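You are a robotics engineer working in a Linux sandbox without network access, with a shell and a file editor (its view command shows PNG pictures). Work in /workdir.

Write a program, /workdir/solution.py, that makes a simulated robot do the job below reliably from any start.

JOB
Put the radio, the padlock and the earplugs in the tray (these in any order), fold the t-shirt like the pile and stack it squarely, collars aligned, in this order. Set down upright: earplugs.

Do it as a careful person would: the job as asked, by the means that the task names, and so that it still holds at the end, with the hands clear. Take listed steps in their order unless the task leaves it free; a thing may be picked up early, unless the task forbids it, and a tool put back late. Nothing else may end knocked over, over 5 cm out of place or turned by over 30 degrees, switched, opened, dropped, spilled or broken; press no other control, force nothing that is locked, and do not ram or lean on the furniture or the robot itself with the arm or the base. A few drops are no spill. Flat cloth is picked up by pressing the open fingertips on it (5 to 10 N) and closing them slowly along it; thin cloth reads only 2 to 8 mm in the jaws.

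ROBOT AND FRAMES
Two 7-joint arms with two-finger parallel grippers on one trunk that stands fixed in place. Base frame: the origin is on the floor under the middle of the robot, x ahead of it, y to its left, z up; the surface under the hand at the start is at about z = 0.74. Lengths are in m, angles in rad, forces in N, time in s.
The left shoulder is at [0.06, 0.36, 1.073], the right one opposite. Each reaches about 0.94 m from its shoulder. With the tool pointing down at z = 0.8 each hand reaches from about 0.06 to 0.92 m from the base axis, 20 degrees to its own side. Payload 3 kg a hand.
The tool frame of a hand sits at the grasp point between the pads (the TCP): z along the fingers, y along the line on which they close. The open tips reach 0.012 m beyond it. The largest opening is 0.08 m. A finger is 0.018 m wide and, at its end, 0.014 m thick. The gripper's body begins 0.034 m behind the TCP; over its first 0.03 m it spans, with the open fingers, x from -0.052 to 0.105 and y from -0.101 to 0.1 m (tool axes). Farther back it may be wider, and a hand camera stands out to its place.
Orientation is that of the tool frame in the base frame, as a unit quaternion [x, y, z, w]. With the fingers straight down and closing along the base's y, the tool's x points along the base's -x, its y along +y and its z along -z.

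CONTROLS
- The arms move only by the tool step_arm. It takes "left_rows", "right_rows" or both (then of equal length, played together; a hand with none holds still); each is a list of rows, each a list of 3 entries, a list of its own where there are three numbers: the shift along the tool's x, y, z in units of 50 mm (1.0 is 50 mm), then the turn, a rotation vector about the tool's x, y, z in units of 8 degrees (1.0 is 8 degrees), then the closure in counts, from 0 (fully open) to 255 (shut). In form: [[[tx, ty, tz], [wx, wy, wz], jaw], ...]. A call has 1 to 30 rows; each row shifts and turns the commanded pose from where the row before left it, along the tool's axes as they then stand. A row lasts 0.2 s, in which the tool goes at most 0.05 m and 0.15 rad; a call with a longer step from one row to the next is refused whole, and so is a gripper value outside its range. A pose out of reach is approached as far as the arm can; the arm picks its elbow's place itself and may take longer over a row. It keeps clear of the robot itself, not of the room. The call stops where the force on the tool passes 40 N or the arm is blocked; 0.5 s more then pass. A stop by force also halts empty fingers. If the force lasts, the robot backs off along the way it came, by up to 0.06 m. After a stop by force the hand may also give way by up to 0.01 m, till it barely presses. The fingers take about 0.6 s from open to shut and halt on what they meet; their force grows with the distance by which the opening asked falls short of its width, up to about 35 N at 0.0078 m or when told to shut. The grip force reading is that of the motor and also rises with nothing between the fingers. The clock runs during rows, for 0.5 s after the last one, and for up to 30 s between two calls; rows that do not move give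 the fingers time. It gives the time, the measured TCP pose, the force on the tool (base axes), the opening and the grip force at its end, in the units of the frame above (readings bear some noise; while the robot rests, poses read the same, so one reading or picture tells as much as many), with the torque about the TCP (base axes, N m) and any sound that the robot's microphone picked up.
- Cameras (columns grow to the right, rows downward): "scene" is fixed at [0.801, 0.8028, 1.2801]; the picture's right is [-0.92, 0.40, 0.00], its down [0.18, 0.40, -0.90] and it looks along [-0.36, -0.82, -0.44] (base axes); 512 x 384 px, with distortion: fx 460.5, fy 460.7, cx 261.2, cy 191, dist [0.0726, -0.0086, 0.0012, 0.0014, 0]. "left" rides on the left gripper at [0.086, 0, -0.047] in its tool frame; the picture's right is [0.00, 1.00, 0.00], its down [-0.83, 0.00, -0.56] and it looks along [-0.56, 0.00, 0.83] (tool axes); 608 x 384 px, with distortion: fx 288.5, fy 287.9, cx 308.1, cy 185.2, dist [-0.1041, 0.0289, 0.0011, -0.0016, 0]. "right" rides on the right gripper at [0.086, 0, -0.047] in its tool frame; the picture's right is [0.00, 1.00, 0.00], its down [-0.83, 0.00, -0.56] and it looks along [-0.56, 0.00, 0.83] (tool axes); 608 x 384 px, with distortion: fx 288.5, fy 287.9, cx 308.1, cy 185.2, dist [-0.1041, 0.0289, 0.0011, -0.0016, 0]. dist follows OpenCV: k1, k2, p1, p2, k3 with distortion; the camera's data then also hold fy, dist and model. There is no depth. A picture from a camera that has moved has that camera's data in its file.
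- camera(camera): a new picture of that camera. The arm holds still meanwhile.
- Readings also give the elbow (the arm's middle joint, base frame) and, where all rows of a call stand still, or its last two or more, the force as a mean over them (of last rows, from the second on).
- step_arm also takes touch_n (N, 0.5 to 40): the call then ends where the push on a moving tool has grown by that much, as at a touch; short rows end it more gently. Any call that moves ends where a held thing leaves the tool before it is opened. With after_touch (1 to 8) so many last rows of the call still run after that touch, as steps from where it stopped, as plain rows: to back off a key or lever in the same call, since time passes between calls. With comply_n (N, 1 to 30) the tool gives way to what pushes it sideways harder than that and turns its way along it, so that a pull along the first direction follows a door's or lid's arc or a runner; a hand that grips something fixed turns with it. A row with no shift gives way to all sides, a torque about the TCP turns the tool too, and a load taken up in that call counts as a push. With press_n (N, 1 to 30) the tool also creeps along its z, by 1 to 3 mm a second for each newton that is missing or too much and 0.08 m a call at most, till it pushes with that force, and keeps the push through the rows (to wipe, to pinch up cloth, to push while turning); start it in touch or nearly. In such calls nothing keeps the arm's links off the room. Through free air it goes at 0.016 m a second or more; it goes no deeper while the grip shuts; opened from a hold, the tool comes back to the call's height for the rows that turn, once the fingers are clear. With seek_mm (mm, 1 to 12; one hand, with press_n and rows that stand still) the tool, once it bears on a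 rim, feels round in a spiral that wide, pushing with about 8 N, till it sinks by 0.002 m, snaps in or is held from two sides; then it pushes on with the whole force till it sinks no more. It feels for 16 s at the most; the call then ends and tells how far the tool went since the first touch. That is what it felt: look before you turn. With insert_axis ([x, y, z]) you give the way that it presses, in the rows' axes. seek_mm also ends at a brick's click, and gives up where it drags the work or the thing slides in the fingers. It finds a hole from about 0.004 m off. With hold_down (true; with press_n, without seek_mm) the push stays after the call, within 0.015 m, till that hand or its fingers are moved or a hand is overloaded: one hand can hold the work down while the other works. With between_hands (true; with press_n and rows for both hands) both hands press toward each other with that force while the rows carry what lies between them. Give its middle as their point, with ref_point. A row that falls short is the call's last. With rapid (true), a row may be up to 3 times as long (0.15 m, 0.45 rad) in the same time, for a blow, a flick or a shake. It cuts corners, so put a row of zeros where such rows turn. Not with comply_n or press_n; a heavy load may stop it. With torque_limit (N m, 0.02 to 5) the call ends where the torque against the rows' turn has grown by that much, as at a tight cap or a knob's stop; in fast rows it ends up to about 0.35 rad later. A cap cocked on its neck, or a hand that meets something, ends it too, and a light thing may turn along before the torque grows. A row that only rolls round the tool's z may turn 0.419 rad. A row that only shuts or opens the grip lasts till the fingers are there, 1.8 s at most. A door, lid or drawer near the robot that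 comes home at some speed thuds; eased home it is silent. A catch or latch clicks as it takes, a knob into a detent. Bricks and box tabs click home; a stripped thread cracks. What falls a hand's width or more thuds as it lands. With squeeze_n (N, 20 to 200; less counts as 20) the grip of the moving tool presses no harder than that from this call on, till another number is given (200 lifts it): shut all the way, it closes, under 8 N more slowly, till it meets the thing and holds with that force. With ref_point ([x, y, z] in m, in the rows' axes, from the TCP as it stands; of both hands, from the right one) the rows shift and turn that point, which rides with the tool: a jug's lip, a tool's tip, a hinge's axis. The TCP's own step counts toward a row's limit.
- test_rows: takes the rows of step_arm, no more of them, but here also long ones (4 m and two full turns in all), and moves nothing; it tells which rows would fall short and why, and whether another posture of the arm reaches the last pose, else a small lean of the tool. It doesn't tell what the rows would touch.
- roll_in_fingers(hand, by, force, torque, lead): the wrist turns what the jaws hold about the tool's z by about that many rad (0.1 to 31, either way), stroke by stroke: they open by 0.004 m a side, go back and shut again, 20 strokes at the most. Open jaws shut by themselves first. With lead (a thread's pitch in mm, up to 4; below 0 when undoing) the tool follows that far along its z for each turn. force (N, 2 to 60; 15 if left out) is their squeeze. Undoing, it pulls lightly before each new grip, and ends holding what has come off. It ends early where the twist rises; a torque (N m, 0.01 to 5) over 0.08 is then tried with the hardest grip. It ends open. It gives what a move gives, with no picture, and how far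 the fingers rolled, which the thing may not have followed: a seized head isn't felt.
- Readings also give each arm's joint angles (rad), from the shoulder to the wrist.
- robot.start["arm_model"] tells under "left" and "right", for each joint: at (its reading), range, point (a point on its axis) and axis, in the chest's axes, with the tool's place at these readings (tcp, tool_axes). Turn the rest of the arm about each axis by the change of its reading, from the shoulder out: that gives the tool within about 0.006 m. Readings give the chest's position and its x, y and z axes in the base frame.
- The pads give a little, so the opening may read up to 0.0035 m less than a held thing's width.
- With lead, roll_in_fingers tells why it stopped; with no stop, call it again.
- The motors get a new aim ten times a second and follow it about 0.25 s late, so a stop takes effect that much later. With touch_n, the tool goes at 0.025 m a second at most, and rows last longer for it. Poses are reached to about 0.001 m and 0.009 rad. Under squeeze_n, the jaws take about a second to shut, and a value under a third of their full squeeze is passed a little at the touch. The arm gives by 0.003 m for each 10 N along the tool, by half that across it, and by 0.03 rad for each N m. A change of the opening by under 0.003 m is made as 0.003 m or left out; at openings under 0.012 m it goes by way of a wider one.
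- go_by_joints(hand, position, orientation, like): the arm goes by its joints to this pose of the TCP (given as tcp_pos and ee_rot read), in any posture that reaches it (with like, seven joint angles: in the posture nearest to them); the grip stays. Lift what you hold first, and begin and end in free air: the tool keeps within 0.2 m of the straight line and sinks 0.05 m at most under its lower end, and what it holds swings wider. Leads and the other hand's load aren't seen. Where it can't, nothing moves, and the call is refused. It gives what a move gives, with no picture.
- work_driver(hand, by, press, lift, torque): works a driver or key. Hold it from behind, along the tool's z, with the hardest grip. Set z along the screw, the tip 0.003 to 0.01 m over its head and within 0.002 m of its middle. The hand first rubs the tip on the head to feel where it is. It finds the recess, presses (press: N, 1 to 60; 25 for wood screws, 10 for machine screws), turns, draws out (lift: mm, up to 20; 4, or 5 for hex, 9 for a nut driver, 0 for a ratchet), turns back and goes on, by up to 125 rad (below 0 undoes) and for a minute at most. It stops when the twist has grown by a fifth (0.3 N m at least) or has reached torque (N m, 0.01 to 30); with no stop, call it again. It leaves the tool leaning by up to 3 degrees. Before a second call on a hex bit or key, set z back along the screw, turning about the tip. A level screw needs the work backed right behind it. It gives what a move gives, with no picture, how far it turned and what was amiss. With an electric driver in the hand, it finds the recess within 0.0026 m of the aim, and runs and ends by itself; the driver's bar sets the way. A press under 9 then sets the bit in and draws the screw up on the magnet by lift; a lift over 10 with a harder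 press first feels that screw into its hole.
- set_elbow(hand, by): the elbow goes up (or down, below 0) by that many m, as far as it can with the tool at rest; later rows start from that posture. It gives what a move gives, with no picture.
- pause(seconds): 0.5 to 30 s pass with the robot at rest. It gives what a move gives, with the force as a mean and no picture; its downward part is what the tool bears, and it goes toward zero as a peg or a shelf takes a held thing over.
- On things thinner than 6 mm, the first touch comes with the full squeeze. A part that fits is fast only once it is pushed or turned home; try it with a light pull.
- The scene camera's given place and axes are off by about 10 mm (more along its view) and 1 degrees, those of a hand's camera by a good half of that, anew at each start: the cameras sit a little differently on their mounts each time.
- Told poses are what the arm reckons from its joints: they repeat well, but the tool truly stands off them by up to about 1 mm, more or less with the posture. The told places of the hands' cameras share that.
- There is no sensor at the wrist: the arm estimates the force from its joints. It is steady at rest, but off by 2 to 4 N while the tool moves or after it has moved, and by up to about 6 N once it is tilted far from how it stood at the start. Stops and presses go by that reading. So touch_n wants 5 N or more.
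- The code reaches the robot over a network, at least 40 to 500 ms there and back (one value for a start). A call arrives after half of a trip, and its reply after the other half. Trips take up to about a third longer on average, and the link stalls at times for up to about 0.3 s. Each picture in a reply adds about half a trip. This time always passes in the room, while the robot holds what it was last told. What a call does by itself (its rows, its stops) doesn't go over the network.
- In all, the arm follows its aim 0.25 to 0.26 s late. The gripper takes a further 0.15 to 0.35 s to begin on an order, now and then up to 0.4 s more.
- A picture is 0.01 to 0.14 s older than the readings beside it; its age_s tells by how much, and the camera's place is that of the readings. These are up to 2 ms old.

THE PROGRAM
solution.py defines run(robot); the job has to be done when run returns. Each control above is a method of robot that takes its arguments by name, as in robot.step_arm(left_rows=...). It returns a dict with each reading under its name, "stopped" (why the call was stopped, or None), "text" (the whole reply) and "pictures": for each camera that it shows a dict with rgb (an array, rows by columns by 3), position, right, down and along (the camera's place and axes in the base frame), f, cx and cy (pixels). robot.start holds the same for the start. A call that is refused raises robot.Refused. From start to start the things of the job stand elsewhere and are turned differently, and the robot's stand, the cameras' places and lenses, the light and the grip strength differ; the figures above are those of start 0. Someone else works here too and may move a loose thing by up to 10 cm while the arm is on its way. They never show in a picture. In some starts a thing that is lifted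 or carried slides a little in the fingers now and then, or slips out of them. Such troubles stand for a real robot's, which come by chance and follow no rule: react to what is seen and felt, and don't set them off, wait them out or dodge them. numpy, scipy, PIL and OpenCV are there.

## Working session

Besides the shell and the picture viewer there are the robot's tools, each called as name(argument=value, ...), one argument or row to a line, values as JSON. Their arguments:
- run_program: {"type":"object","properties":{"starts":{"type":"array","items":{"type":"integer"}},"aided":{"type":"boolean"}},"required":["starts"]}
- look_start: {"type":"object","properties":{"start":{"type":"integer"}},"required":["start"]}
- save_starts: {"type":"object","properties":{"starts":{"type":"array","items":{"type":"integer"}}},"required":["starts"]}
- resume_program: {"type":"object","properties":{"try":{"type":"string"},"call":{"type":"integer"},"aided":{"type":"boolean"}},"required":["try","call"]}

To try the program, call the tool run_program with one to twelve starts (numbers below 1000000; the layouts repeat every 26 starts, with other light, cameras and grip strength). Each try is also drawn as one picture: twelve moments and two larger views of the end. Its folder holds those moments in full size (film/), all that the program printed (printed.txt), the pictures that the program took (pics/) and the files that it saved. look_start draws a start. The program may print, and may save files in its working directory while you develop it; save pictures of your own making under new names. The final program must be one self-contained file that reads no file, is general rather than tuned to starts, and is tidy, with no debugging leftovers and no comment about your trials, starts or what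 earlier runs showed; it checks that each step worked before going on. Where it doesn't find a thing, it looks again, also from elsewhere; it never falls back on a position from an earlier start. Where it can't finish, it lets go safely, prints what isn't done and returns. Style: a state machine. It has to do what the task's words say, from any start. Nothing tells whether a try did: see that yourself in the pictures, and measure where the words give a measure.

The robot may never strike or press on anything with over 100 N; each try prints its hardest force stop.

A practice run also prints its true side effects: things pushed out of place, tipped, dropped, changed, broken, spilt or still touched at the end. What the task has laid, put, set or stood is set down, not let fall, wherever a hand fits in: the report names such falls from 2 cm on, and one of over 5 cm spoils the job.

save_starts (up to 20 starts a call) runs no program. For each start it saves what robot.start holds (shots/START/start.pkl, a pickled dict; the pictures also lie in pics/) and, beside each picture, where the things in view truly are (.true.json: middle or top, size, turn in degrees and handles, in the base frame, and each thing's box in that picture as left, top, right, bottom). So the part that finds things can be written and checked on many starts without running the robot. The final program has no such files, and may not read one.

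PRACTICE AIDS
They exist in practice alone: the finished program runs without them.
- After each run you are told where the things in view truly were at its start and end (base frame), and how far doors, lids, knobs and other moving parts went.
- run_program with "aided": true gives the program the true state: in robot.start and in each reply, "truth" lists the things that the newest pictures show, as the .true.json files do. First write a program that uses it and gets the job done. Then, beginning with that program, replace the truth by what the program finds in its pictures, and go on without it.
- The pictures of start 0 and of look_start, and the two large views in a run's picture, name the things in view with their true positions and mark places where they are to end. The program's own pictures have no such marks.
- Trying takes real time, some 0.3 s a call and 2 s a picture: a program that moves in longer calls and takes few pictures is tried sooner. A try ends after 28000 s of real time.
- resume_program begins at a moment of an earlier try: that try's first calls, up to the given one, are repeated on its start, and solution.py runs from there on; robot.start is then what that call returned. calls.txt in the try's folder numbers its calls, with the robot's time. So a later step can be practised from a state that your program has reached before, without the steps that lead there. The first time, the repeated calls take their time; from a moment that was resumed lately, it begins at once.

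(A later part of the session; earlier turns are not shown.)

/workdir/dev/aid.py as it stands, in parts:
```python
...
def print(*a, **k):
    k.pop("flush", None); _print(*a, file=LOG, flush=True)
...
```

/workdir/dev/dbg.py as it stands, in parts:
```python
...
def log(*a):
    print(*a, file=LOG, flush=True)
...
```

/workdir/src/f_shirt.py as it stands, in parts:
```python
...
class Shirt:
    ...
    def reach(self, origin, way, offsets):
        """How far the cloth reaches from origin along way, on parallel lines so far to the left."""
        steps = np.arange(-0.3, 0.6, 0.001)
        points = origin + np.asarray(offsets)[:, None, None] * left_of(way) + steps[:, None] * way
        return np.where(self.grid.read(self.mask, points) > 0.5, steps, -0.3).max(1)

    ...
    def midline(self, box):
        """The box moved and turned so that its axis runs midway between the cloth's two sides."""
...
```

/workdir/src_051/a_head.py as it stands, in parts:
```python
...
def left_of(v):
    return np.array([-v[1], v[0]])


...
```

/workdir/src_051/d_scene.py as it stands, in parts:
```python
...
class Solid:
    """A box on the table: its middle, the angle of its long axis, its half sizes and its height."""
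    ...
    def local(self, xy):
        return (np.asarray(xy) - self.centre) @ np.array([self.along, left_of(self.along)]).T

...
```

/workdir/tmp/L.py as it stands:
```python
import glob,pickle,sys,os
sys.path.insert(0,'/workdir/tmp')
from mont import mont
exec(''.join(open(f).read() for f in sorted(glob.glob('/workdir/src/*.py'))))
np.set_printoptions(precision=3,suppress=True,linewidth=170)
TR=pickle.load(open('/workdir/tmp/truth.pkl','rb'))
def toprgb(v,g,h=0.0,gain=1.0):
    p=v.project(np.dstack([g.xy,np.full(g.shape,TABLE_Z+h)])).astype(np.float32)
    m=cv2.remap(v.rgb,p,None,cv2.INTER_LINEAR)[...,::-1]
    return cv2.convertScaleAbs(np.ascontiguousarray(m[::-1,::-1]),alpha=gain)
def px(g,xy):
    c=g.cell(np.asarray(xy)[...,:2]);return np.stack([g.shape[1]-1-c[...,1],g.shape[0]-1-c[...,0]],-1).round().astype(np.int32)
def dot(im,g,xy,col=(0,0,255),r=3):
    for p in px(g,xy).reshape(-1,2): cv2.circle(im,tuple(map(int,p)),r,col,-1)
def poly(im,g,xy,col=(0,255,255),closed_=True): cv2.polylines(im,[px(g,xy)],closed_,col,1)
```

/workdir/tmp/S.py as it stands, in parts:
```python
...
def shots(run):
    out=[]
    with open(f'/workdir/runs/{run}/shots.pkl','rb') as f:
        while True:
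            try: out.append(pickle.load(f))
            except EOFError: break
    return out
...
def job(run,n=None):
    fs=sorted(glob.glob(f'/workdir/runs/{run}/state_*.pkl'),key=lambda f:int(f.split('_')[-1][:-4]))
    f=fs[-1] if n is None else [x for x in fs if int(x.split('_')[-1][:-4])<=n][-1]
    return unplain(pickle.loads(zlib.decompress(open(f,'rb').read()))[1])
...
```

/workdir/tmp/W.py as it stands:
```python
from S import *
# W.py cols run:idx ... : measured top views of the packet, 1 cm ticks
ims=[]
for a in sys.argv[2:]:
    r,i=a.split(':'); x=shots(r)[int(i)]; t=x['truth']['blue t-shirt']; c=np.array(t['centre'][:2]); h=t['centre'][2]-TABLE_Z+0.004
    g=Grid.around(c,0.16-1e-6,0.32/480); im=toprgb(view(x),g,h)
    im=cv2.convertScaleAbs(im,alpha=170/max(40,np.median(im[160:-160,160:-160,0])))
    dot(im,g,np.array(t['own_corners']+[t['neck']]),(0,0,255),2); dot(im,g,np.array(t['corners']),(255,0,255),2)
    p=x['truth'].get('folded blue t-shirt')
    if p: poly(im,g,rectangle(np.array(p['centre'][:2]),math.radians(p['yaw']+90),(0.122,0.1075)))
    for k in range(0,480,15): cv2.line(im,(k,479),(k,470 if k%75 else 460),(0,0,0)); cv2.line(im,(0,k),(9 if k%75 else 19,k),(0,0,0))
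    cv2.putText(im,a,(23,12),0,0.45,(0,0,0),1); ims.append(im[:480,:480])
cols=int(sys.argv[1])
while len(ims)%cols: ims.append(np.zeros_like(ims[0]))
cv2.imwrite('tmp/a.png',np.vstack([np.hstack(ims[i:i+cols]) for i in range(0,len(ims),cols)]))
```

```bash
cd /workdir && for s in 52 55; do d=$(ls -d runs/*_start$s | tail -1); echo == $d; grep -nE "^STATE (line_up|push_pile|pull_pile|return_pile|check_stack|stack|tuck)" $d/log.txt | cut -c1-260; done; tail -60 $(ls -d runs/*_start52 | tail -1)/log.txt | cut -c1-220
```

```text
== runs/053_start52
200:STATE line_up after #149 cpu 20.5
206:STATE pull_pile after #152 cpu 21.5
213:STATE line_up after #158 cpu 21.9
228:STATE line_up after #169 cpu 24.0
237:STATE push_pile after #175 cpu 25.4
243:STATE line_up after #180 cpu 25.6
250:STATE stack after #184 cpu 26.2
260:STATE check_stack after #193 cpu 26.6
266:STATE return_pile after #196 cpu 26.9
277:STATE return_pile after #204 cpu 27.3
288:STATE return_pile after #212 cpu 27.7
299:STATE return_pile after #220 cpu 28.0
== runs/053_start55
234:STATE line_up after #174 cpu 21.5
249:STATE line_up after #185 cpu 23.2
257:STATE push_pile after #190 cpu 24.2
263:STATE line_up after #195 cpu 24.4
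270:STATE stack after #199 cpu 25.0
280:STATE check_stack after #208 cpu 25.4
286:STATE return_pile after #211 cpu 25.7
297:STATE return_pile after #219 cpu 26.1
308:STATE return_pile after #227 cpu 26.5
  #180 [335.2|1721] step n=6  l:[0.708 0.298 0.91 ] g79.9 F[-0. -1.  0.] 
STATE line_up after #180 cpu 25.6
  #181 [337.1|1724] go_b n= {'hand': 'left'} l:[0.615 0.198 1.12 ] g79.9 F[ 0. -0.  0.] r:[ 0.42 -0.4   1.08] g79.9 F[ 1. -1. -0.] 
  #182 look left shot 41
  #183 [341.4|1732] go_b n= {'hand': 'left'} l:[0.605 0.006 1.1  ] g79.9 F[ 0.  0. -0.] r:[ 0.42 -0.4   1.08] g79.9 F[ 1.  0. -2.] 
  #184 look left shot 42
   SHIRT -> stack [[0.875, -0.012, 0.008], [0.853, -0.132, 0.011], [0.78, -0.155, 0.015], [0.721, -0.041, 0.013], [0.868, -0.087, 0.008]] open 0.3 top 0.776 c [0.75, -0.095] PILE [([0.574, 0.207], -83.0), ([0.584, 0.215]
   area 0.0519 sheet (array([ 0.603, -0.033]), array([0.48 , 0.352]), 0.12) packet (array([ 0.755, -0.095]), array([0.233, 0.222]), np.float64(0.06)) pile (array([0.578, 0.205]), array([0.227, 0.198]), np.float64(0.093))
STATE stack after #184 cpu 26.2
  #185 [344.4|1738] step n=5 {'rapid': True} l:[0.67  0.017 0.99 ] g79.9 F[-1. -0. -1.] r:[ 0.676 -0.22   0.99 ] g79.9 F[ 1. -0. -2.] 
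  #186 [346.4|1742] step n=3 {'rapid': True} l:[ 0.647 -0.022  0.8  ] g47.0 F[-0. -1.  1.] r:[ 0.654 -0.177  0.8  ] g47.0 F[ 1. -2. -2.] 
  #187 [347.4|1754] step n=2  l:[ 0.647 -0.023  0.764] g47.0 F[-1.  1.  3.] r:[ 0.653 -0.178  0.763] g46.8 F[-0. -2.  3.] 
  #188 [350.2|1812] step n=11 {'press_n': 8} l:[ 0.671 -0.022  0.761] g7.4 F[-3. -0.  8.] r:[ 0.677 -0.177  0.761] g7.7 F[-2. -3.  7.] 
  #189 [353.2|1852] step n=11  l:[ 0.771 -0.011  1.012] g7.0 F[-0. -1. -2.] r:[ 0.777 -0.173  1.012] g7.2 F[ 2.  1. -1.] 
  #190 [357.4|1905] step n=14  l:[0.689 0.296 1.018] g7.0 F[-1. -1. -1.] r:[0.703 0.134 1.019] g7.2 F[ 1.  0. -0.] 
  #191 [361.7|1977] step n=18  l:[0.472 0.275 0.813] g7.0 F[ 0. -2. -0.] r:[0.483 0.114 0.813] g7.2 F[ 2. -1. -0.] 
  #192 [364.2|2020] step n=3  l:[0.472 0.275 0.817] g39.8 F[-1. -1.  0.] r:[0.483 0.114 0.816] g40.3 F[ 0. -2. -4.] 
  #193 [365.8|2038] step n=5  l:[0.47  0.276 0.94 ] g39.8 F[-0.  0. -0.] r:[0.483 0.114 0.939] g40.3 F[ 1. -2. -2.] 
STATE check_stack after #193 cpu 26.6
  #194 [368.3|2042] go_b n= {'hand': 'right'} l:[0.471 0.275 0.94 ] g39.8 F[-1. -0. -0.] r:[ 0.42 -0.4   1.08] g40.3 F[ 1. -0. -1.] 
  #195 [370.4|2045] go_b n= {'hand': 'left'} l:[0.576 0.227 1.12 ] g39.8 F[-0. -1.  1.] r:[ 0.42 -0.4   1.08] g40.3 F[ 0. -1. -0.] 
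  #196 look left shot 43
   SHIRT -> return_pile [[0.7, 0.27, 0.042], [0.685, 0.15, 0.057], [0.611, 0.133, 0.058], [0.54, 0.251, 0.052], [0.685, 0.206, 0.048]] open 0.29 top 0.818 c [0.571, 0.198] PILE [([0.573, 0.207], -84.0), ([0.584, 0.214], 
   area 0.0532 sheet (array([ 0.603, -0.033]), array([0.48 , 0.352]), 0.12) packet (array([ 0.755, -0.095]), array([0.233, 0.222]), np.float64(0.06)) pile (array([0.577, 0.201]), array([0.233, 0.216]), np.float64(0.047))
STATE return_pile after #196 cpu 26.9
  #197 [374.6|2053] go_b n= {'hand': 'left'} l:[0.452 0.098 0.91 ] g39.8 F[-0. -2. -0.] r:[ 0.42 -0.4   1.08] g40.3 F[ 0. -2. -1.] 
  #198 [376.1|2055] step n=2 {'rapid': True} l:[0.462 0.108 0.84 ] g79.9 F[ 0. -2.  0.] 
  #199 [377.3|2056] step n=2  l:[0.462 0.108 0.795] g79.9 F[-1. -1.  1.] 
  #200 [379.4|2071] step n=1 {'touch_n': 11} l:[0.462 0.108 0.758] g79.9 F[-0. -0.  1.] 
  #201 [383.1|2157] step n=16  l:[0.612 0.233 0.759] g79.9 F[-1. -1.  1.] stopped in row 16 (left hand): the force on the tool passed its limit 
  #202 [384.8|2170] step n=5  l:[0.596 0.221 0.91 ] g79.9 F[ 0. -0. -0.] 
  #203 [387.2|2174] go_b n= {'hand': 'left'} l:[0.696 0.302 1.12 ] g79.9 F[-0. -0. -1.] r:[ 0.42 -0.4   1.08] g40.3 F[-1. -0.  0.] 
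  #204 look left shot 44
   SHIRT -> return_pile [[0.87, 0.325, 0.033], [0.825, 0.214, 0.056], [0.749, 0.219, 0.058], [0.714, 0.351, 0.052], [0.842, 0.267, 0.047]] open 0.3 top 0.819 c [0.729, 0.291] PILE [([0.726, 0.292], -98.0), ([0.727, 0.28]
   area 0.0532 sheet (array([ 0.603, -0.033]), array([0.48 , 0.352]), 0.12) packet (array([ 0.755, -0.095]), array([0.233, 0.222]), np.float64(0.06)) pile (array([0.729, 0.292]), array([0.231, 0.22 ]), np.float64(-0.237)
STATE return_pile after #204 cpu 27.3
  #205 [389.9|2179] go_b n= {'hand': 'left'} l:[0.706 0.142 0.91 ] g79.9 F[-1. -2. -0.] r:[ 0.42 -0.4   1.08] g40.3 F[-0. -1. -0.] 
  #206 [391.0|2180] step n=2 {'rapid': True} l:[0.709 0.156 0.843] g79.9 F[-0. -1.  1.] 
  #207 [392.0|2181] step n=2  l:[0.708 0.157 0.792] g79.9 F[-1. -1.  0.] 
  #208 [394.2|2189] step n=1 {'touch_n': 11} l:[0.708 0.157 0.758] g79.9 F[-0. -1. -1.] 
  #209 [395.8|2210] step n=5  l:[0.717 0.212 0.757] g79.9 F[-0. -0.  1.] 
  #210 [397.6|2223] step n=6  l:[0.713 0.193 0.911] g79.9 F[ 0. -0. -2.] 
  #211 [399.2|2226] go_b n= {'hand': 'left'} l:[0.731 0.309 1.12 ] g79.9 F[-0.  1. -2.] r:[ 0.42 -0.4   1.08] g40.3 F[ 2. -2. -1.] 
  #212 look left shot 45
   SHIRT -> return_pile [[0.881, 0.357, 0.033], [0.833, 0.249, 0.057], [0.758, 0.257, 0.058], [0.726, 0.387, 0.052], [0.852, 0.3, 0.047]] open 0.3 top 0.822 c [0.739, 0.328] PILE [([0.735, 0.327], -99.0), ([0.737, 0.315]
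   area 0.0532 sheet (array([ 0.603, -0.033]), array([0.48 , 0.352]), 0.12) packet (array([ 0.755, -0.095]), array([0.233, 0.222]), np.float64(0.06)) pile (array([0.743, 0.326]), array([0.23 , 0.221]), np.float64(-0.277)
STATE return_pile after #212 cpu 27.7
  #213 [402.5|2232] go_b n= {'hand': 'left'} l:[0.582 0.316 0.91 ] g79.9 F[-0. -1.  0.] r:[ 0.42 -0.4   1.08] g40.3 F[-1. -2.  1.] 
  #214 [403.7|2233] step n=2 {'rapid': True} l:[0.595 0.319 0.84 ] g79.9 F[ 0. -1. -0.] 
  #215 [404.9|2236] step n=2  l:[0.595 0.317 0.794] g79.9 F[-1. -0.  0.] 
  #216 [407.0|2244] step n=1 {'touch_n': 11} l:[0.595 0.318 0.758] g79.9 F[ 0.  0. -0.] 
  #217 [408.6|2264] step n=5  l:[0.652 0.323 0.758] g79.9 F[-1. -0.  1.] 
  #218 [410.4|2273] step n=6  l:[0.632 0.321 0.91 ] g79.9 F[-1. -1. -2.] 
  #219 [413.0|2275] go_b n= {'hand': 'left'} l:[0.787 0.351 1.12 ] g79.9 F[-0. -1. -1.] r:[ 0.42 -0.4   1.08] g40.3 F[ 0. -2. -2.] 
  #220 look left shot 46
   SHIRT -> return_pile [[0.932, 0.335, 0.032], [0.876, 0.231, 0.057], [0.801, 0.245, 0.058], [0.78, 0.378, 0.052], [0.899, 0.281, 0.047]] open 0.3 top 0.821 c [0.788, 0.318] PILE [([0.784, 0.317], -104.0), ([0.786, 0.30
   area 0.0532 sheet (array([ 0.603, -0.033]), array([0.48 , 0.352]), 0.12) packet (array([ 0.755, -0.095]), array([0.233, 0.222]), np.float64(0.06)) pile (array([0.794, 0.32 ]), array([0.231, 0.214]), np.float64(-0.347)
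STATE return_pile after #220 cpu 28.0
   SHIRT -> finish [[0.932, 0.335, 0.032], [0.876, 0.231, 0.057], [0.801, 0.245, 0.058], [0.78, 0.378, 0.052], [0.899, 0.281, 0.047]] open 0.3 top 0.821 c [0.788, 0.318] PILE [([0.784, 0.317], -104.0), ([0.786, 0.308], -
   area 0.0532 sheet (array([ 0.603, -0.033]), array([0.48 , 0.352]), 0.12) packet (array([ 0.755, -0.095]), array([0.233, 0.222]), np.float64(0.06)) pile (array([0.794, 0.32 ]), array([0.231, 0.214]), np.float64(-0.347)
```

```bash
cd /workdir && export PYTHONPATH=$PYTHONPATH:tmp && python3 - <<'E'
from S import *
for s in (52,53,54,55,60,61):
    x=shots(f'053_start{s}')[-1]
    for k,t in x['truth'].items():
        if 'shirt' in k or 'folded' in k:
            if s==52 or 'blue' in k: print(s,k,{a:b for a,b in t.items() if a not in('box',)})
E
ls runs/053_start52 | grep -v state_; cat tmp/n5.py; cat tmp/E.py
```

```text
52 shirt tray {'name': 'shirt tray', 'top': [0.74, -0.4, 0.744], 'size': [0.184, 0.204], 'yaw': -90.0}
52 blue t-shirt {'name': 'blue t-shirt', 'centre': [0.788, 0.318, 0.793], 'corners': [[0.651, 0.256, 0.788], [0.861, 0.176, 0.772], [0.946, 0.371, 0.78], [0.723, 0.452, 0.791]], 'top_z': 0.821, 'own_corners': [[0.932, 0.335, 0.772], [0.876, 0.231, 0.797], [0.801, 0.245, 0.798], [0.78, 0.378, 0.792]], 'lies_open': 0.3, 'neck': [0.899, 0.281, 0.787]}
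52 folded blue t-shirt {'name': 'folded blue t-shirt', 'centre': [0.784, 0.317, 0.771], 'size': [0.215, 0.244, 0.021], 'yaw': -104.0, 'tilt': 0, 'foot_top_z': [0.761, 0.781]}
52 folded blue t-shirt low {'name': 'folded blue t-shirt', 'centre': [0.786, 0.308, 0.75], 'size': [0.215, 0.244, 0.021], 'yaw': -107.0, 'tilt': 0, 'foot_top_z': [0.738, 0.762]}
53 blue t-shirt {'name': 'blue t-shirt', 'centre': [0.637, 0.303, 0.793], 'corners': [[0.517, 0.211, 0.788], [0.736, 0.182, 0.791], [0.772, 0.387, 0.786], [0.554, 0.423, 0.792]], 'top_z': 0.817, 'own_corners': [[0.767, 0.335, 0.794], [0.727, 0.244, 0.798], [0.666, 0.259, 0.793], [0.626, 0.382, 0.791]], 'lies_open': 0.29, 'neck': [0.754, 0.278, 0.789]}
53 folded blue t-shirt {'name': 'folded blue t-shirt', 'centre': [0.644, 0.293, 0.771], 'size': [0.215, 0.244, 0.021], 'yaw': -98.0, 'tilt': 0, 'foot_top_z': [0.761, 0.781]}
53 folded blue t-shirt low {'name': 'folded blue t-shirt', 'centre': [0.646, 0.283, 0.75], 'size': [0.215, 0.244, 0.021], 'yaw': -101.0, 'tilt': 0, 'foot_top_z': [0.738, 0.762]}
54 blue t-shirt {'name': 'blue t-shirt', 'centre': [0.688, 0.451, 0.793], 'corners': [[0.564, 0.381, 0.792], [0.777, 0.315, 0.789], [0.835, 0.53, 0.778], [0.607, 0.576, 0.794]], 'top_z': 0.822, 'own_corners': [[0.828, 0.48, 0.782], [0.788, 0.377, 0.791], [0.707, 0.405, 0.798], [0.695, 0.477, 0.793]], 'lies_open': 0.29, 'neck': [0.796, 0.421, 0.788]}
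54 folded blue t-shirt {'name': 'folded blue t-shirt', 'centre': [0.688, 0.443, 0.771], 'size': [0.215, 0.244, 0.021], 'yaw': -103.0, 'tilt': 0, 'foot_top_z': [0.761, 0.781]}
54 folded blue t-shirt low {'name': 'folded blue t-shirt', 'centre': [0.688, 0.433, 0.75], 'size': [0.215, 0.244, 0.021], 'yaw': -106.0, 'tilt': 0, 'foot_top_z': [0.738, 0.762]}
55 blue t-shirt {'name': 'blue t-shirt', 'centre': [0.608, 0.423, 0.792], 'corners': [[0.501, 0.333, 0.791], [0.707, 0.292, 0.773], [0.746, 0.519, 0.78], [0.509, 0.543, 0.79]], 'top_z': 0.817, 'own_corners': [[0.745, 0.479, 0.78], [0.716, 0.35, 0.793], [0.641, 0.38, 0.786], [0.6, 0.449, 0.797]], 'lies_open': 0.3, 'neck': [0.723, 0.41, 0.789]}
55 folded blue t-shirt {'name': 'folded blue t-shirt', 'centre': [0.605, 0.413, 0.771], 'size': [0.215, 0.244, 0.021], 'yaw': -92.0, 'tilt': 0, 'foot_top_z': [0.761, 0.781]}
55 folded blue t-shirt low {'name': 'folded blue t-shirt', 'centre': [0.607, 0.408, 0.75], 'size': [0.215, 0.244, 0.021], 'yaw': -94.0, 'tilt': 0, 'foot_top_z': [0.738, 0.762]}
60 blue t-shirt {'name': 'blue t-shirt', 'centre': [0.743, 0.409, 0.792], 'corners': [[0.633, 0.511, 0.787], [0.644, 0.302, 0.794], [0.875, 0.313, 0.793], [0.869, 0.523, 0.776]], 'top_z': 0.816, 'own_corners': [[0.875, 0.467, 0.786], [0.862, 0.376, 0.791], [0.781, 0.404, 0.786], [0.751, 0.434, 0.792]], 'lies_open': 0.3, 'neck': [0.849, 0.41, 0.787]}
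60 folded blue t-shirt {'name': 'folded blue t-shirt', 'centre': [0.75, 0.401, 0.771], 'size': [0.215, 0.244, 0.021], 'yaw': -85.0, 'tilt': 0, 'foot_top_z': [0.761, 0.781]}
60 folded blue t-shirt low {'name': 'folded blue t-shirt', 'centre': [0.757, 0.398, 0.75], 'size': [0.215, 0.244, 0.021], 'yaw': -88.0, 'tilt': 0, 'foot_top_z': [0.738, 0.762]}
61 blue t-shirt {'name': 'blue t-shirt', 'centre': [0.688, 0.222, 0.794], 'corners': [[0.568, 0.148, 0.786], [0.784, 0.084, 0.785], [0.833, 0.296, 0.782], [0.606, 0.343, 0.798]], 'top_z': 0.817, 'own_corners': [[0.822, 0.245, 0.79], [0.793, 0.146, 0.792], [0.712, 0.186, 0.787], [0.684, 0.307, 0.795]], 'lies_open': 0.29, 'neck': [0.798, 0.207, 0.788]}
61 folded blue t-shirt {'name': 'folded blue t-shirt', 'centre': [0.689, 0.215, 0.771], 'size': [0.215, 0.244, 0.021], 'yaw': -98.0, 'tilt': 0, 'foot_top_z': [0.761, 0.781]}
61 folded blue t-shirt low {'name': 'folded blue t-shirt', 'centre': [0.692, 0.209, 0.75], 'size': [0.215, 0.244, 0.021], 'yaw': -100.0, 'tilt': 0, 'foot_top_z': [0.738, 0.762]}
calls.txt
film
film.png
log.txt
pics
printed.txt
shots.pkl
solution.py
from S import *
def frame(x):
    t=x['truth']['folded blue t-shirt']; return Solid(t['centre'][:2],math.radians(t['yaw']+90),(0.122,0.1075),0)
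def prof(x,h):
    b=frame(x); sh=Shirt([view(x)],None,b.centre,[],h); st=np.linspace(-0.08,0.08,9)
    return sh,b,np.array([sh.reach(b.centre,b.along,-st),sh.reach(b.centre,-b.along,st),sh.reach(b.centre,left_of(b.along),-st*1.1),sh.reach(b.centre,-left_of(b.along),st*1.1)])*1000
ims=[];labs=[]
for d in sorted(glob.glob(f'runs/{sys.argv[1]}_start*')):
    r=os.path.basename(d); S=shots(r); st=[x['state'] for x in S]
    if 'check_stack' not in st: continue
    i=st.index('check_stack'); print(r)
    for k,h,n in [(i-2,0.035,'pile')]+[(k,0.052,st[k][:6]) for k in range(i,len(S)) if st[k]=='check_stack' or k==len(S)-1]:
        sh,b,p=prof(S[k],h); print(f'  {n:6}',*[f'{a} '+' '.join(f'{v:3.0f}' for v in q[::2]) +' |' for a,q in zip(('far L>R','near','left n>f','right'),p)])
        if n!='return':
            g=Grid.around(b.centre,0.16,0.001); im=toprgb(view(S[k]),g,h,1.3); poly(im,g,b.corners); ims.append(im); labs.append(f'{r} {k}')
mont(ims,'tmp/a.png',6,1.0,labs)
# E.py batch : for each run the packet before stacking, the stack after landing and the last look
import sys,subprocess,glob,os
from S import shots
args=[]
for d in sorted(glob.glob(f'runs/{sys.argv[1]}_start*')):
    r=os.path.basename(d)
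    if len(sys.argv)>2 and r.split('start')[1] not in sys.argv[2].split(','): continue
    S=shots(r); st=[x['state'] for x in S]
    if 'check_stack' not in st: continue
    i=st.index('check_stack'); first=st.index('line_up')+1
    args+= [f'{r}:{first}',f'{r}:{i-1}',f'{r}:{i}',f'{r}:{len(S)-1}']
subprocess.run(['python3','tmp/W.py','4']+args)
```

```bash
cd /workdir && export PYTHONPATH=$PYTHONPATH:tmp && cat tmp/n2.py; python3 - <<'E'
from S import *
np.set_printoptions(precision=0,suppress=True,linewidth=200)
for s in (52,53,54,55,60,61):
    r=f'053_start{s}'
    L=[l.split() for l in open(f'runs/{r}/log.txt') if l.startswith('STATE')]
    n=[int(l[3][1:]) for l in L if l[1]=='fold_half'][0]
    j=job(r,n); sh=j.shirt; b=sh.midline(j.sheet); st=np.linspace(-0.2,0.22,15)
    print(s,'folds',sum(l[1]=='fold_side' for l in L))
    l=sh.reach(b.centre,left_of(b.along),-st)*1000; rr=sh.reach(b.centre,-left_of(b.along),st)*1000
    print('  L',l);print('  R',rr)
E
```

```text
from S import *
import zlib
ims=[];labs=[]
for d in sorted(glob.glob('runs/0[345]*_start*')):
    r=os.path.basename(d)
    if not os.path.exists(d+'/shots.pkl') or not int(sys.argv[1])<=int(r[:3])<=int(sys.argv[2]): continue
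    S=shots(r)
    for l in open(d+'/log.txt'):
        if l.startswith('STATE fold_half'):
            n=int(l.split('#')[1].split()[0]); j=job(r,n); sh=j.shirt
            ks=[k for k,x in enumerate(S) if x['n']<=n][-2:]
            if len(ks)<2: continue
            b=sh.midline(j.sheet); o=b.local(sh.outline)
            g=Grid(b.centre-(0.27,0.17),b.centre+(0.27,0.17),0.001); im=toprgb(view(S[ks[0]]),g,0.012,1.4); poly(im,g,sh.outline,(0,0,255)); poly(im,g,Solid(b.centre,b.angle,(b.half[0],0.105),0).corners); ims.append(im); labs.append(f'{r} {ks[0]}')
            st=np.linspace(-0.15,0.19,18)
            print(r,*[np.round(1000*sh.reach(b.centre,s*left_of(b.along),-s*st)).astype(int) for s in (1,-1)])
mont(ims,'tmp/a.png',6,0.9,labs)
52 folds 4
  L [-300.  -62.  106.  106.  104.  103.  103.  101.  101.  102.  102.  104.  103.  101.   99.]
  R [-300.  109.  109.  105.  102.  104.  104.  103.  101.  103.  102.  102.  104.  104.   72.]
53 folds 4
  L [-300.  102.  106.  108.  107.  107.  105.  104.  100.  100.  100.  101.  103.  101.   99.]
  R [-300.  102.  105.  107.  107.  106.  104.  104.  100.   99.   99.   99.  102.  102.   88.]
54 folds 4
  L [-300.   95.  101.  102.  101.  100.   99.   98.   99.  100.   99.   98.   99.   99.   98.]
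  R [-300.   95.  100.   99.  100.  101.  102.  101.  100.   99.   98.   98.  101.  100.   87.]
55 folds 4
  L [-300.   98.  101.  102.  105.  103.  100.  103.  100.  101.  100.   99.   98.   95.   89.]
  R [-300.   95.   96.   96.   97.  100.   99.   98.   99.  100.  101.  100.  103.  103.   71.]
60 folds 3
  L [-300. -300.    3.  101.  103.  103.  101.  101.  101.  101.   99.   97.   97.   97.   93.]
  R [-300. -300.  106.  104.  100.  100.  100.  100.   98.   98.   99.   99.  101.  101.   94.]
61 folds 4
  L [-300.  -11.  102.  103.  101.   97.   94.   97.   98.   99.   99.  102.  102.   98.   83.]
  R [-300.   96.   99.   99.  100.  100.  102.   99.   99.   98.   98.  100.  100.  101.   77.]
```

```bash
cd /workdir && export PYTHONPATH=$PYTHONPATH:tmp && cat > tmp/h1.py <<'E'
from S import *
np.set_printoptions(precision=0,suppress=True,linewidth=200)
for d in sorted(glob.glob(f'runs/{sys.argv[1]}_start*')):
    r=os.path.basename(d); print(r)
    L=[l.split() for l in open(f'runs/{r}/log.txt') if l.startswith('STATE')]
    S=shots(r)
    for a,b in zip(L,L[1:]+[None]):
        if a[1] not in('read_shirt','line_up','check_stack','return_pile') or b is None: continue
        n=int(b[3][1:]); j=job(r,n); xs=[x for x in S if x['n']<=n]
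        t=xs[-1]['truth']['blue t-shirt']; K=np.array(t['own_corners']+[t['neck']])
        box=j.sheet if a[1]=='read_shirt' else j.packet if a[1]=='line_up' else j.pile
        if a[1]=='line_up' and b[1]=='pull_pile': continue
        if a[1] in('check_stack','return_pile'):
            p=xs[-1]['truth']['folded blue t-shirt']; box=Solid(p['centre'][:2],math.radians(p['yaw']+90),(0.122,0.1075),0)
        if box is None: continue
        print(f'  {a[1][:6]}->{b[1]:13}',*(box.local(K[:,:2])*1000),'|',*(box.local(np.array(t['corners'])[:,:2])*1000))
E
python3 tmp/h1.py 053
```

```text
053_start52
  read_s->fold_side     [-249. -179.] [-232.  169.] [123. 153.] [ 106. -242.] [229.  -4.] | [-232.  169.] [-249. -179.] [ 158. -211.] [169. 198.]
  read_s->fold_side     [-243. -179.] [-191.  167.] [128.  60.] [ 109. -246.] [234.  -3.] | [-243. -179.] [ 110. -251.] [226.  97.] [-191.  167.]
  read_s->fold_side     [-247. -102.] [-191.  167.] [130.  64.] [106. -20.] [235.  -1.] | [-191.  167.] [-239. -131.] [ 218. -100.] [227.  99.]
  read_s->fold_side     [-246. -102.] [-193.   21.] [131.  64.] [107. -20.] [236.  -1.] | [-236.   76.] [-238. -131.] [ 219. -100.] [228.  99.]
  read_s->shift_shirt   [-245.  -70.] [-194.   24.] [131.  63.] [106. -21.] [235.  -3.] | [-237.   80.] [-246. -103.] [ 218. -102.] [228.  98.]
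  read_s->fold_half     [-203.  -87.] [-191.   33.] [130.  68.] [104. -15.] [235.   1.] | [-175.   96.] [-204. -116.] [215. -98.] [228. 101.]
  line_u->slide_packet  [125.  76.] [100. -41.] [ 25. -61.] [-29.  55.] [116.   4.] | [ 112. -109.] [120. 114.] [-109.  102.] [-110. -109.]
  line_u->push_pile     [122.  75.] [ 94. -44.] [ 19. -63.] [-33.  55.] [111.   0.] | [-110.  104.] [-117. -107.] [ 105. -113.] [119. 112.]
  line_u->stack         [125.  75.] [ 96. -43.] [ 22. -62.] [-30.  55.] [114.   1.] | [-107.  105.] [-115. -106.] [ 107. -112.] [121. 113.]
  check_->return_pile   [133.  49.] [105. -68.] [ 30. -78.] [-28.  47.] [111. -13.] | [-103.  102.] [-116. -108.] [ 108. -121.] [134.  88.]
  return->return_pile   [138.  53.] [109. -63.] [ 33. -69.] [-20.  57.] [118.  -9.] | [-115.  -94.] [ 110. -119.] [144.  91.] [-93. 115.]
  return->return_pile   [140.  52.] [109. -62.] [ 34. -66.] [-18.  58.] [120.  -8.] | [-115.  -91.] [ 108. -120.] [146.  91.] [-90. 117.]
  return->return_pile   [139.  53.] [110. -61.] [ 34. -66.] [-19.  58.] [120.  -7.] | [-114.  -91.] [ 109. -118.] [144.  92.] [-92. 116.]
053_start53
  read_s->fold_side     [-223. -179.] [-236.  164.] [108. 175.] [  96. -195.] [230.  -1.] | [-236.  164.] [-223. -179.] [ 182. -180.] [179. 191.]
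  read_s->fold_side     [-222. -176.] [-201.  158.] [133.  71.] [  97. -200.] [237.   0.] | [-225. -171.] [ 177. -188.] [229. 100.] [-199.  162.]
  read_s->fold_side     [-201. -154.] [-208.  158.] [129.  75.] [ 94. -24.] [232.   3.] | [-206.  162.] [-210. -154.] [217. -93.] [224. 103.]
  read_s->fold_side     [-200. -154.] [-210.   29.] [130.  75.] [ 95. -24.] [233.   3.] | [-238.   88.] [-204. -159.] [218. -93.] [225. 103.]
  read_s->shift_shirt   [-199.  -33.] [-211.   29.] [130.  72.] [ 93. -27.] [232.  -1.] | [-238.   88.] [-235.  -92.] [217. -97.] [225.  99.]
  read_s->fold_half     [-217.  -29.] [-213.   27.] [128.  71.] [ 90. -28.] [231.  -2.] | [-217.   88.] [-230.  -87.] [216. -96.] [225.  97.]
  line_u->slide_packet  [93. 25.] [ 83. -28.] [ 14. -61.] [-31.  77.] [115.  -2.] | [112. -97.] [113.  92.] [-105.  107.] [-115. -104.]
  line_u->push_pile     [92. 29.] [ 81. -25.] [ 14. -59.] [-33.  80.] [114.   2.] | [-107.  109.] [-114.  -99.] [112. -95.] [111.  94.]
  line_u->slide_packet  [92. 29.] [ 81. -24.] [ 14. -58.] [-33.  81.] [114.   2.] | [-107.  109.] [-114.  -99.] [111. -95.] [111.  94.]
  line_u->stack         [93. 30.] [ 83. -23.] [ 15. -58.] [-32.  80.] [117.   3.] | [-107.  109.] [-106. -105.] [113. -94.] [112.  95.]
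  check_->tuck_in       [112.  55.] [ 86. -41.] [ 24. -34.] [-34.  82.] [106.  -3.] | [-120. -100.] [ 105. -101.] [111. 108.] [-111.  111.]
  check_->return_pile   [112.  55.] [ 86. -40.] [ 24. -34.] [-34.  82.] [107.  -3.] | [-120. -100.] [ 105. -100.] [111. 108.] [-111.  111.]
  return->return_pile   [114.  58.] [ 89. -39.] [ 27. -33.] [-33.  81.] [110.  -1.] | [-119. -102.] [109. -99.] [111. 109.] [-111.  109.]
  return->return_pile   [116.  59.] [ 89. -37.] [ 27. -31.] [-30.  86.] [111.   0.] | [-114.  -99.] [107. -97.] [114. 111.] [-107.  116.]
053_start54
  read_s->fold_side     [-239. -175.] [-231.  171.] [113. 176.] [ 109. -205.] [235.  -0.] | [-231.  171.] [-239. -175.] [ 172. -199.] [172. 200.]
  read_s->fold_side     [-240. -174.] [-192.  165.] [115.  43.] [ 109. -207.] [235.  -2.] | [-240. -174.] [ 173. -201.] [227.  89.] [-193.  166.]
  read_s->fold_side     [-243.  -80.] [-192.  164.] [124.  54.] [105.  -8.] [236.  -1.] | [-193.  165.] [-237. -120.] [219. -97.] [227.  96.]
  read_s->fold_side     [-243.  -80.] [-198.   18.] [124.  55.] [105.  -8.] [236.  -0.] | [-231.   84.] [-237. -120.] [223. -92.] [227.  97.]
  read_s->shift_shirt   [-233.  -19.] [-199.   23.] [123.  54.] [105.  -8.] [237.   1.] | [-231.   89.] [-238.  -78.] [224. -91.] [227.  97.]
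  read_s->fold_half     [-227.  -30.] [-204.   16.] [123.  53.] [103.  -9.] [237.  -1.] | [-215.   79.] [-218.  -91.] [224. -93.] [226.  95.]
  line_u->slide_packet  [109.  26.] [ 76. -15.] [  3. -55.] [-9. 17.] [112.  -5.] | [102. -99.] [115.  97.] [-113.  101.] [-115. -104.]
  line_u->push_pile     [111.  29.] [ 78. -15.] [  5. -51.] [-10.  20.] [113.  -2.] | [-112.  104.] [-114. -100.] [112. -89.] [117.  97.]
  line_u->stack         [111.  29.] [ 79. -15.] [  6. -51.] [-9. 20.] [114.  -2.] | [-112.  104.] [-113. -100.] [113. -89.] [117.  97.]
  check_->return_pile   [125.  61.] [107. -46.] [ 22. -38.] [-5. 31.] [105.  -3.] | [-117.  -97.] [ 112. -109.] [120. 113.] [-114.  108.]
  return->return_pile   [129.  65.] [111. -43.] [ 25. -34.] [-2. 35.] [109.   1.] | [-107.  -87.] [ 114. -107.] [125. 117.] [-109.  112.]
  return->return_pile   [128.  68.] [112. -42.] [ 27. -33.] [-1. 35.] [110.   3.] | [-107.  -88.] [ 116. -105.] [124. 118.] [-109.  111.]
053_start55
  read_s->fold_side     [-235. -172.] [-228.  172.] [113. 175.] [ 104. -215.] [236.   1.] | [-228.  172.] [-235. -172.] [ 175. -189.] [180. 193.]
  read_s->fold_side     [-244. -171.] [-197.  176.] [105.  50.] [ 100. -217.] [232.   0.] | [-244. -171.] [ 100. -246.] [225.  92.] [-197.  176.]
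  read_s->fold_side     [-249.  -85.] [-197.  174.] [108.  59.] [101.  -4.] [232.   1.] | [-243. -122.] [213. -98.] [227.  93.] [-197.  174.]
  read_s->fold_side     [-248.  -85.] [-198.   10.] [109.  59.] [102.  -4.] [234.   1.] | [-226.   84.] [-241. -122.] [215. -98.] [228.  93.]
  read_s->shift_shirt   [-245.  -47.] [-198.   11.] [110.  58.] [101.  -5.] [234.   0.] | [-226.   85.] [-243.  -90.] [214. -98.] [227.  94.]
  read_s->fold_half     [-241.  -48.] [-204.   17.] [109.  61.] [99. -2.] [233.   1.] | [-222.   87.] [-245.  -86.] [211. -97.] [227.  94.]
  line_u->slide_packet  [125.  64.] [ 73. -14.] [ 11. -54.] [-21.  21.] [111.  -8.] | [108. -97.] [122. 104.] [-110.  105.] [ -98. -119.]
  line_u->push_pile     [126.  66.] [ 73. -12.] [ 13. -52.] [-23.  22.] [112.  -5.] | [-110.  110.] [ -98. -114.] [108. -97.] [124. 106.]
  line_u->stack         [125.  67.] [ 72. -12.] [ 12. -52.] [-23.  22.] [112.  -5.] | [-111.  110.] [ -98. -114.] [108. -97.] [123. 107.]
  check_->return_pile   [132.  66.] [110. -63.] [ 34. -39.] [-12.  27.] [112.  -5.] | [-109.  115.] [-106. -106.] [ 111. -114.] [129. 107.]
  return->return_pile   [137.  72.] [114. -58.] [ 38. -32.] [-7. 34.] [118.   0.] | [-100.  -84.] [ 107. -116.] [136. 112.] [-102.  125.]
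  return->return_pile   [138.  71.] [113. -59.] [ 37. -32.] [-6. 36.] [118.   1.] | [-101.  -84.] [ 106. -117.] [137. 111.] [-100.  127.]
053_start60
  read_s->fold_side     [-242. -177.] [-230.  166.] [121. 161.] [ 103. -221.] [234.   1.] | [-230.  166.] [-242. -177.] [ 177. -191.] [183. 189.]
  read_s->fold_side     [-235. -175.] [-186.  170.] [140.  74.] [ 107. -225.] [241.  -0.] | [-235. -175.] [ 111. -247.] [232.  91.] [-188.  170.]
  read_s->fold_side     [-242.  -94.] [-197.  170.] [132.  76.] [99. 14.] [233.   2.] | [-243. -108.] [220. -95.] [218.  93.] [-199.  170.]
  read_s->shift_shirt   [-238.  -94.] [-192.   14.] [135.  76.] [103.  14.] [236.   1.] | [-229.   79.] [-240. -107.] [223. -96.] [222.  92.]
  read_s->fold_half     [-158.  -55.] [-168.   14.] [134.  79.] [98. 17.] [234.  -1.] | [-151.   95.] [-179.  -97.] [217. -93.] [224.  92.]
  line_u->slide_packet  [122.  56.] [ 96. -32.] [17. -5.] [-18.  16.] [107.   3.] | [113. -99.] [123. 104.] [-114.  104.] [-111. -111.]
  line_u->push_pile     [123.  58.] [ 96. -31.] [19. -4.] [-16.  19.] [108.   5.] | [-112.  108.] [-112. -107.] [114. -99.] [126. 105.]
  line_u->slide_packet  [124.  57.] [ 97. -31.] [19. -4.] [-16.  19.] [109.   4.] | [-111.  108.] [-112. -106.] [114. -99.] [127. 104.]
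  line_u->stack         [124.  57.] [ 97. -32.] [20. -4.] [-15.  20.] [108.   4.] | [-112.  108.] [-112. -104.] [ 114. -100.] [127. 104.]
  check_->tuck_in       [129.  49.] [106. -41.] [28. -5.] [ 2. 28.] [96. -6.] | [-122.  -98.] [ 114. -104.] [122. 112.] [-112.  115.]
  check_->return_pile   [129.  49.] [106. -41.] [28. -5.] [ 2. 28.] [96. -6.] | [-122.  -98.] [ 114. -104.] [121. 112.] [-112.  116.]
  return->return_pile   [130.  56.] [109. -34.] [30.  1.] [ 4. 34.] [98.  2.] | [-110.  121.] [-114.  -88.] [116. -97.] [128. 111.]
  return->return_pile   [130.  55.] [109. -35.] [31.  0.] [ 4. 33.] [99.  0.] | [-107.  120.] [-114.  -89.] [117. -99.] [129. 111.]
053_start61
  read_s->fold_side     [-240. -174.] [-235.  166.] [101. 191.] [ 116. -199.] [228.  -1.] | [-235.  166.] [-240. -174.] [ 166. -211.] [170. 187.]
  read_s->fold_side     [-235. -175.] [-180.  169.] [106.  20.] [ 117. -207.] [236.  -4.] | [-235. -175.] [ 169. -214.] [223.  87.] [-180.  169.]
  read_s->fold_side     [-211. -155.] [-189.  169.] [96. 26.] [ 98. -11.] [228.  -5.] | [-235. -129.] [212. -99.] [216.  87.] [-189.  169.]
  read_s->fold_side     [-212. -155.] [-198.   17.] [96. 26.] [ 97. -11.] [228.  -5.] | [-225.   82.] [-212. -155.] [216. -95.] [212.  92.]
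  read_s->shift_shirt   [-220.  -54.] [-198.   18.] [97. 25.] [ 97. -13.] [229.  -7.] | [-224.   83.] [-243.  -94.] [217. -97.] [212.  89.]
  read_s->fold_half     [-208.  -36.] [-197.   24.] [95. 29.] [94. -9.] [229.  -4.] | [-202.   89.] [-210.  -89.] [215. -94.] [213.  91.]
  line_u->slide_packet  [113.  32.] [73. -8.] [ 30. -29.] [-21.  86.] [115.   9.] | [112. -90.] [126.  91.] [-102.  108.] [-112.  -95.]
  line_u->push_pile     [108.  32.] [68. -8.] [ 25. -30.] [-25.  85.] [111.   8.] | [-106.  105.] [-105. -103.] [109. -91.] [122.  90.]
  line_u->stack         [108.  32.] [68. -8.] [ 25. -30.] [-25.  86.] [111.   8.] | [-106.  105.] [-105. -103.] [108. -91.] [122.  90.]
  check_->return_pile   [125.  46.] [112. -55.] [ 25. -27.] [-19.  90.] [107.   5.] | [-115.  -88.] [ 112. -118.] [131.  99.] [-100.  114.]
  return->return_pile   [128.  48.] [113. -54.] [ 27. -26.] [-18.  90.] [109.   7.] | [-110.  -83.] [ 112. -117.] [131. 100.] [-100.  115.]
```

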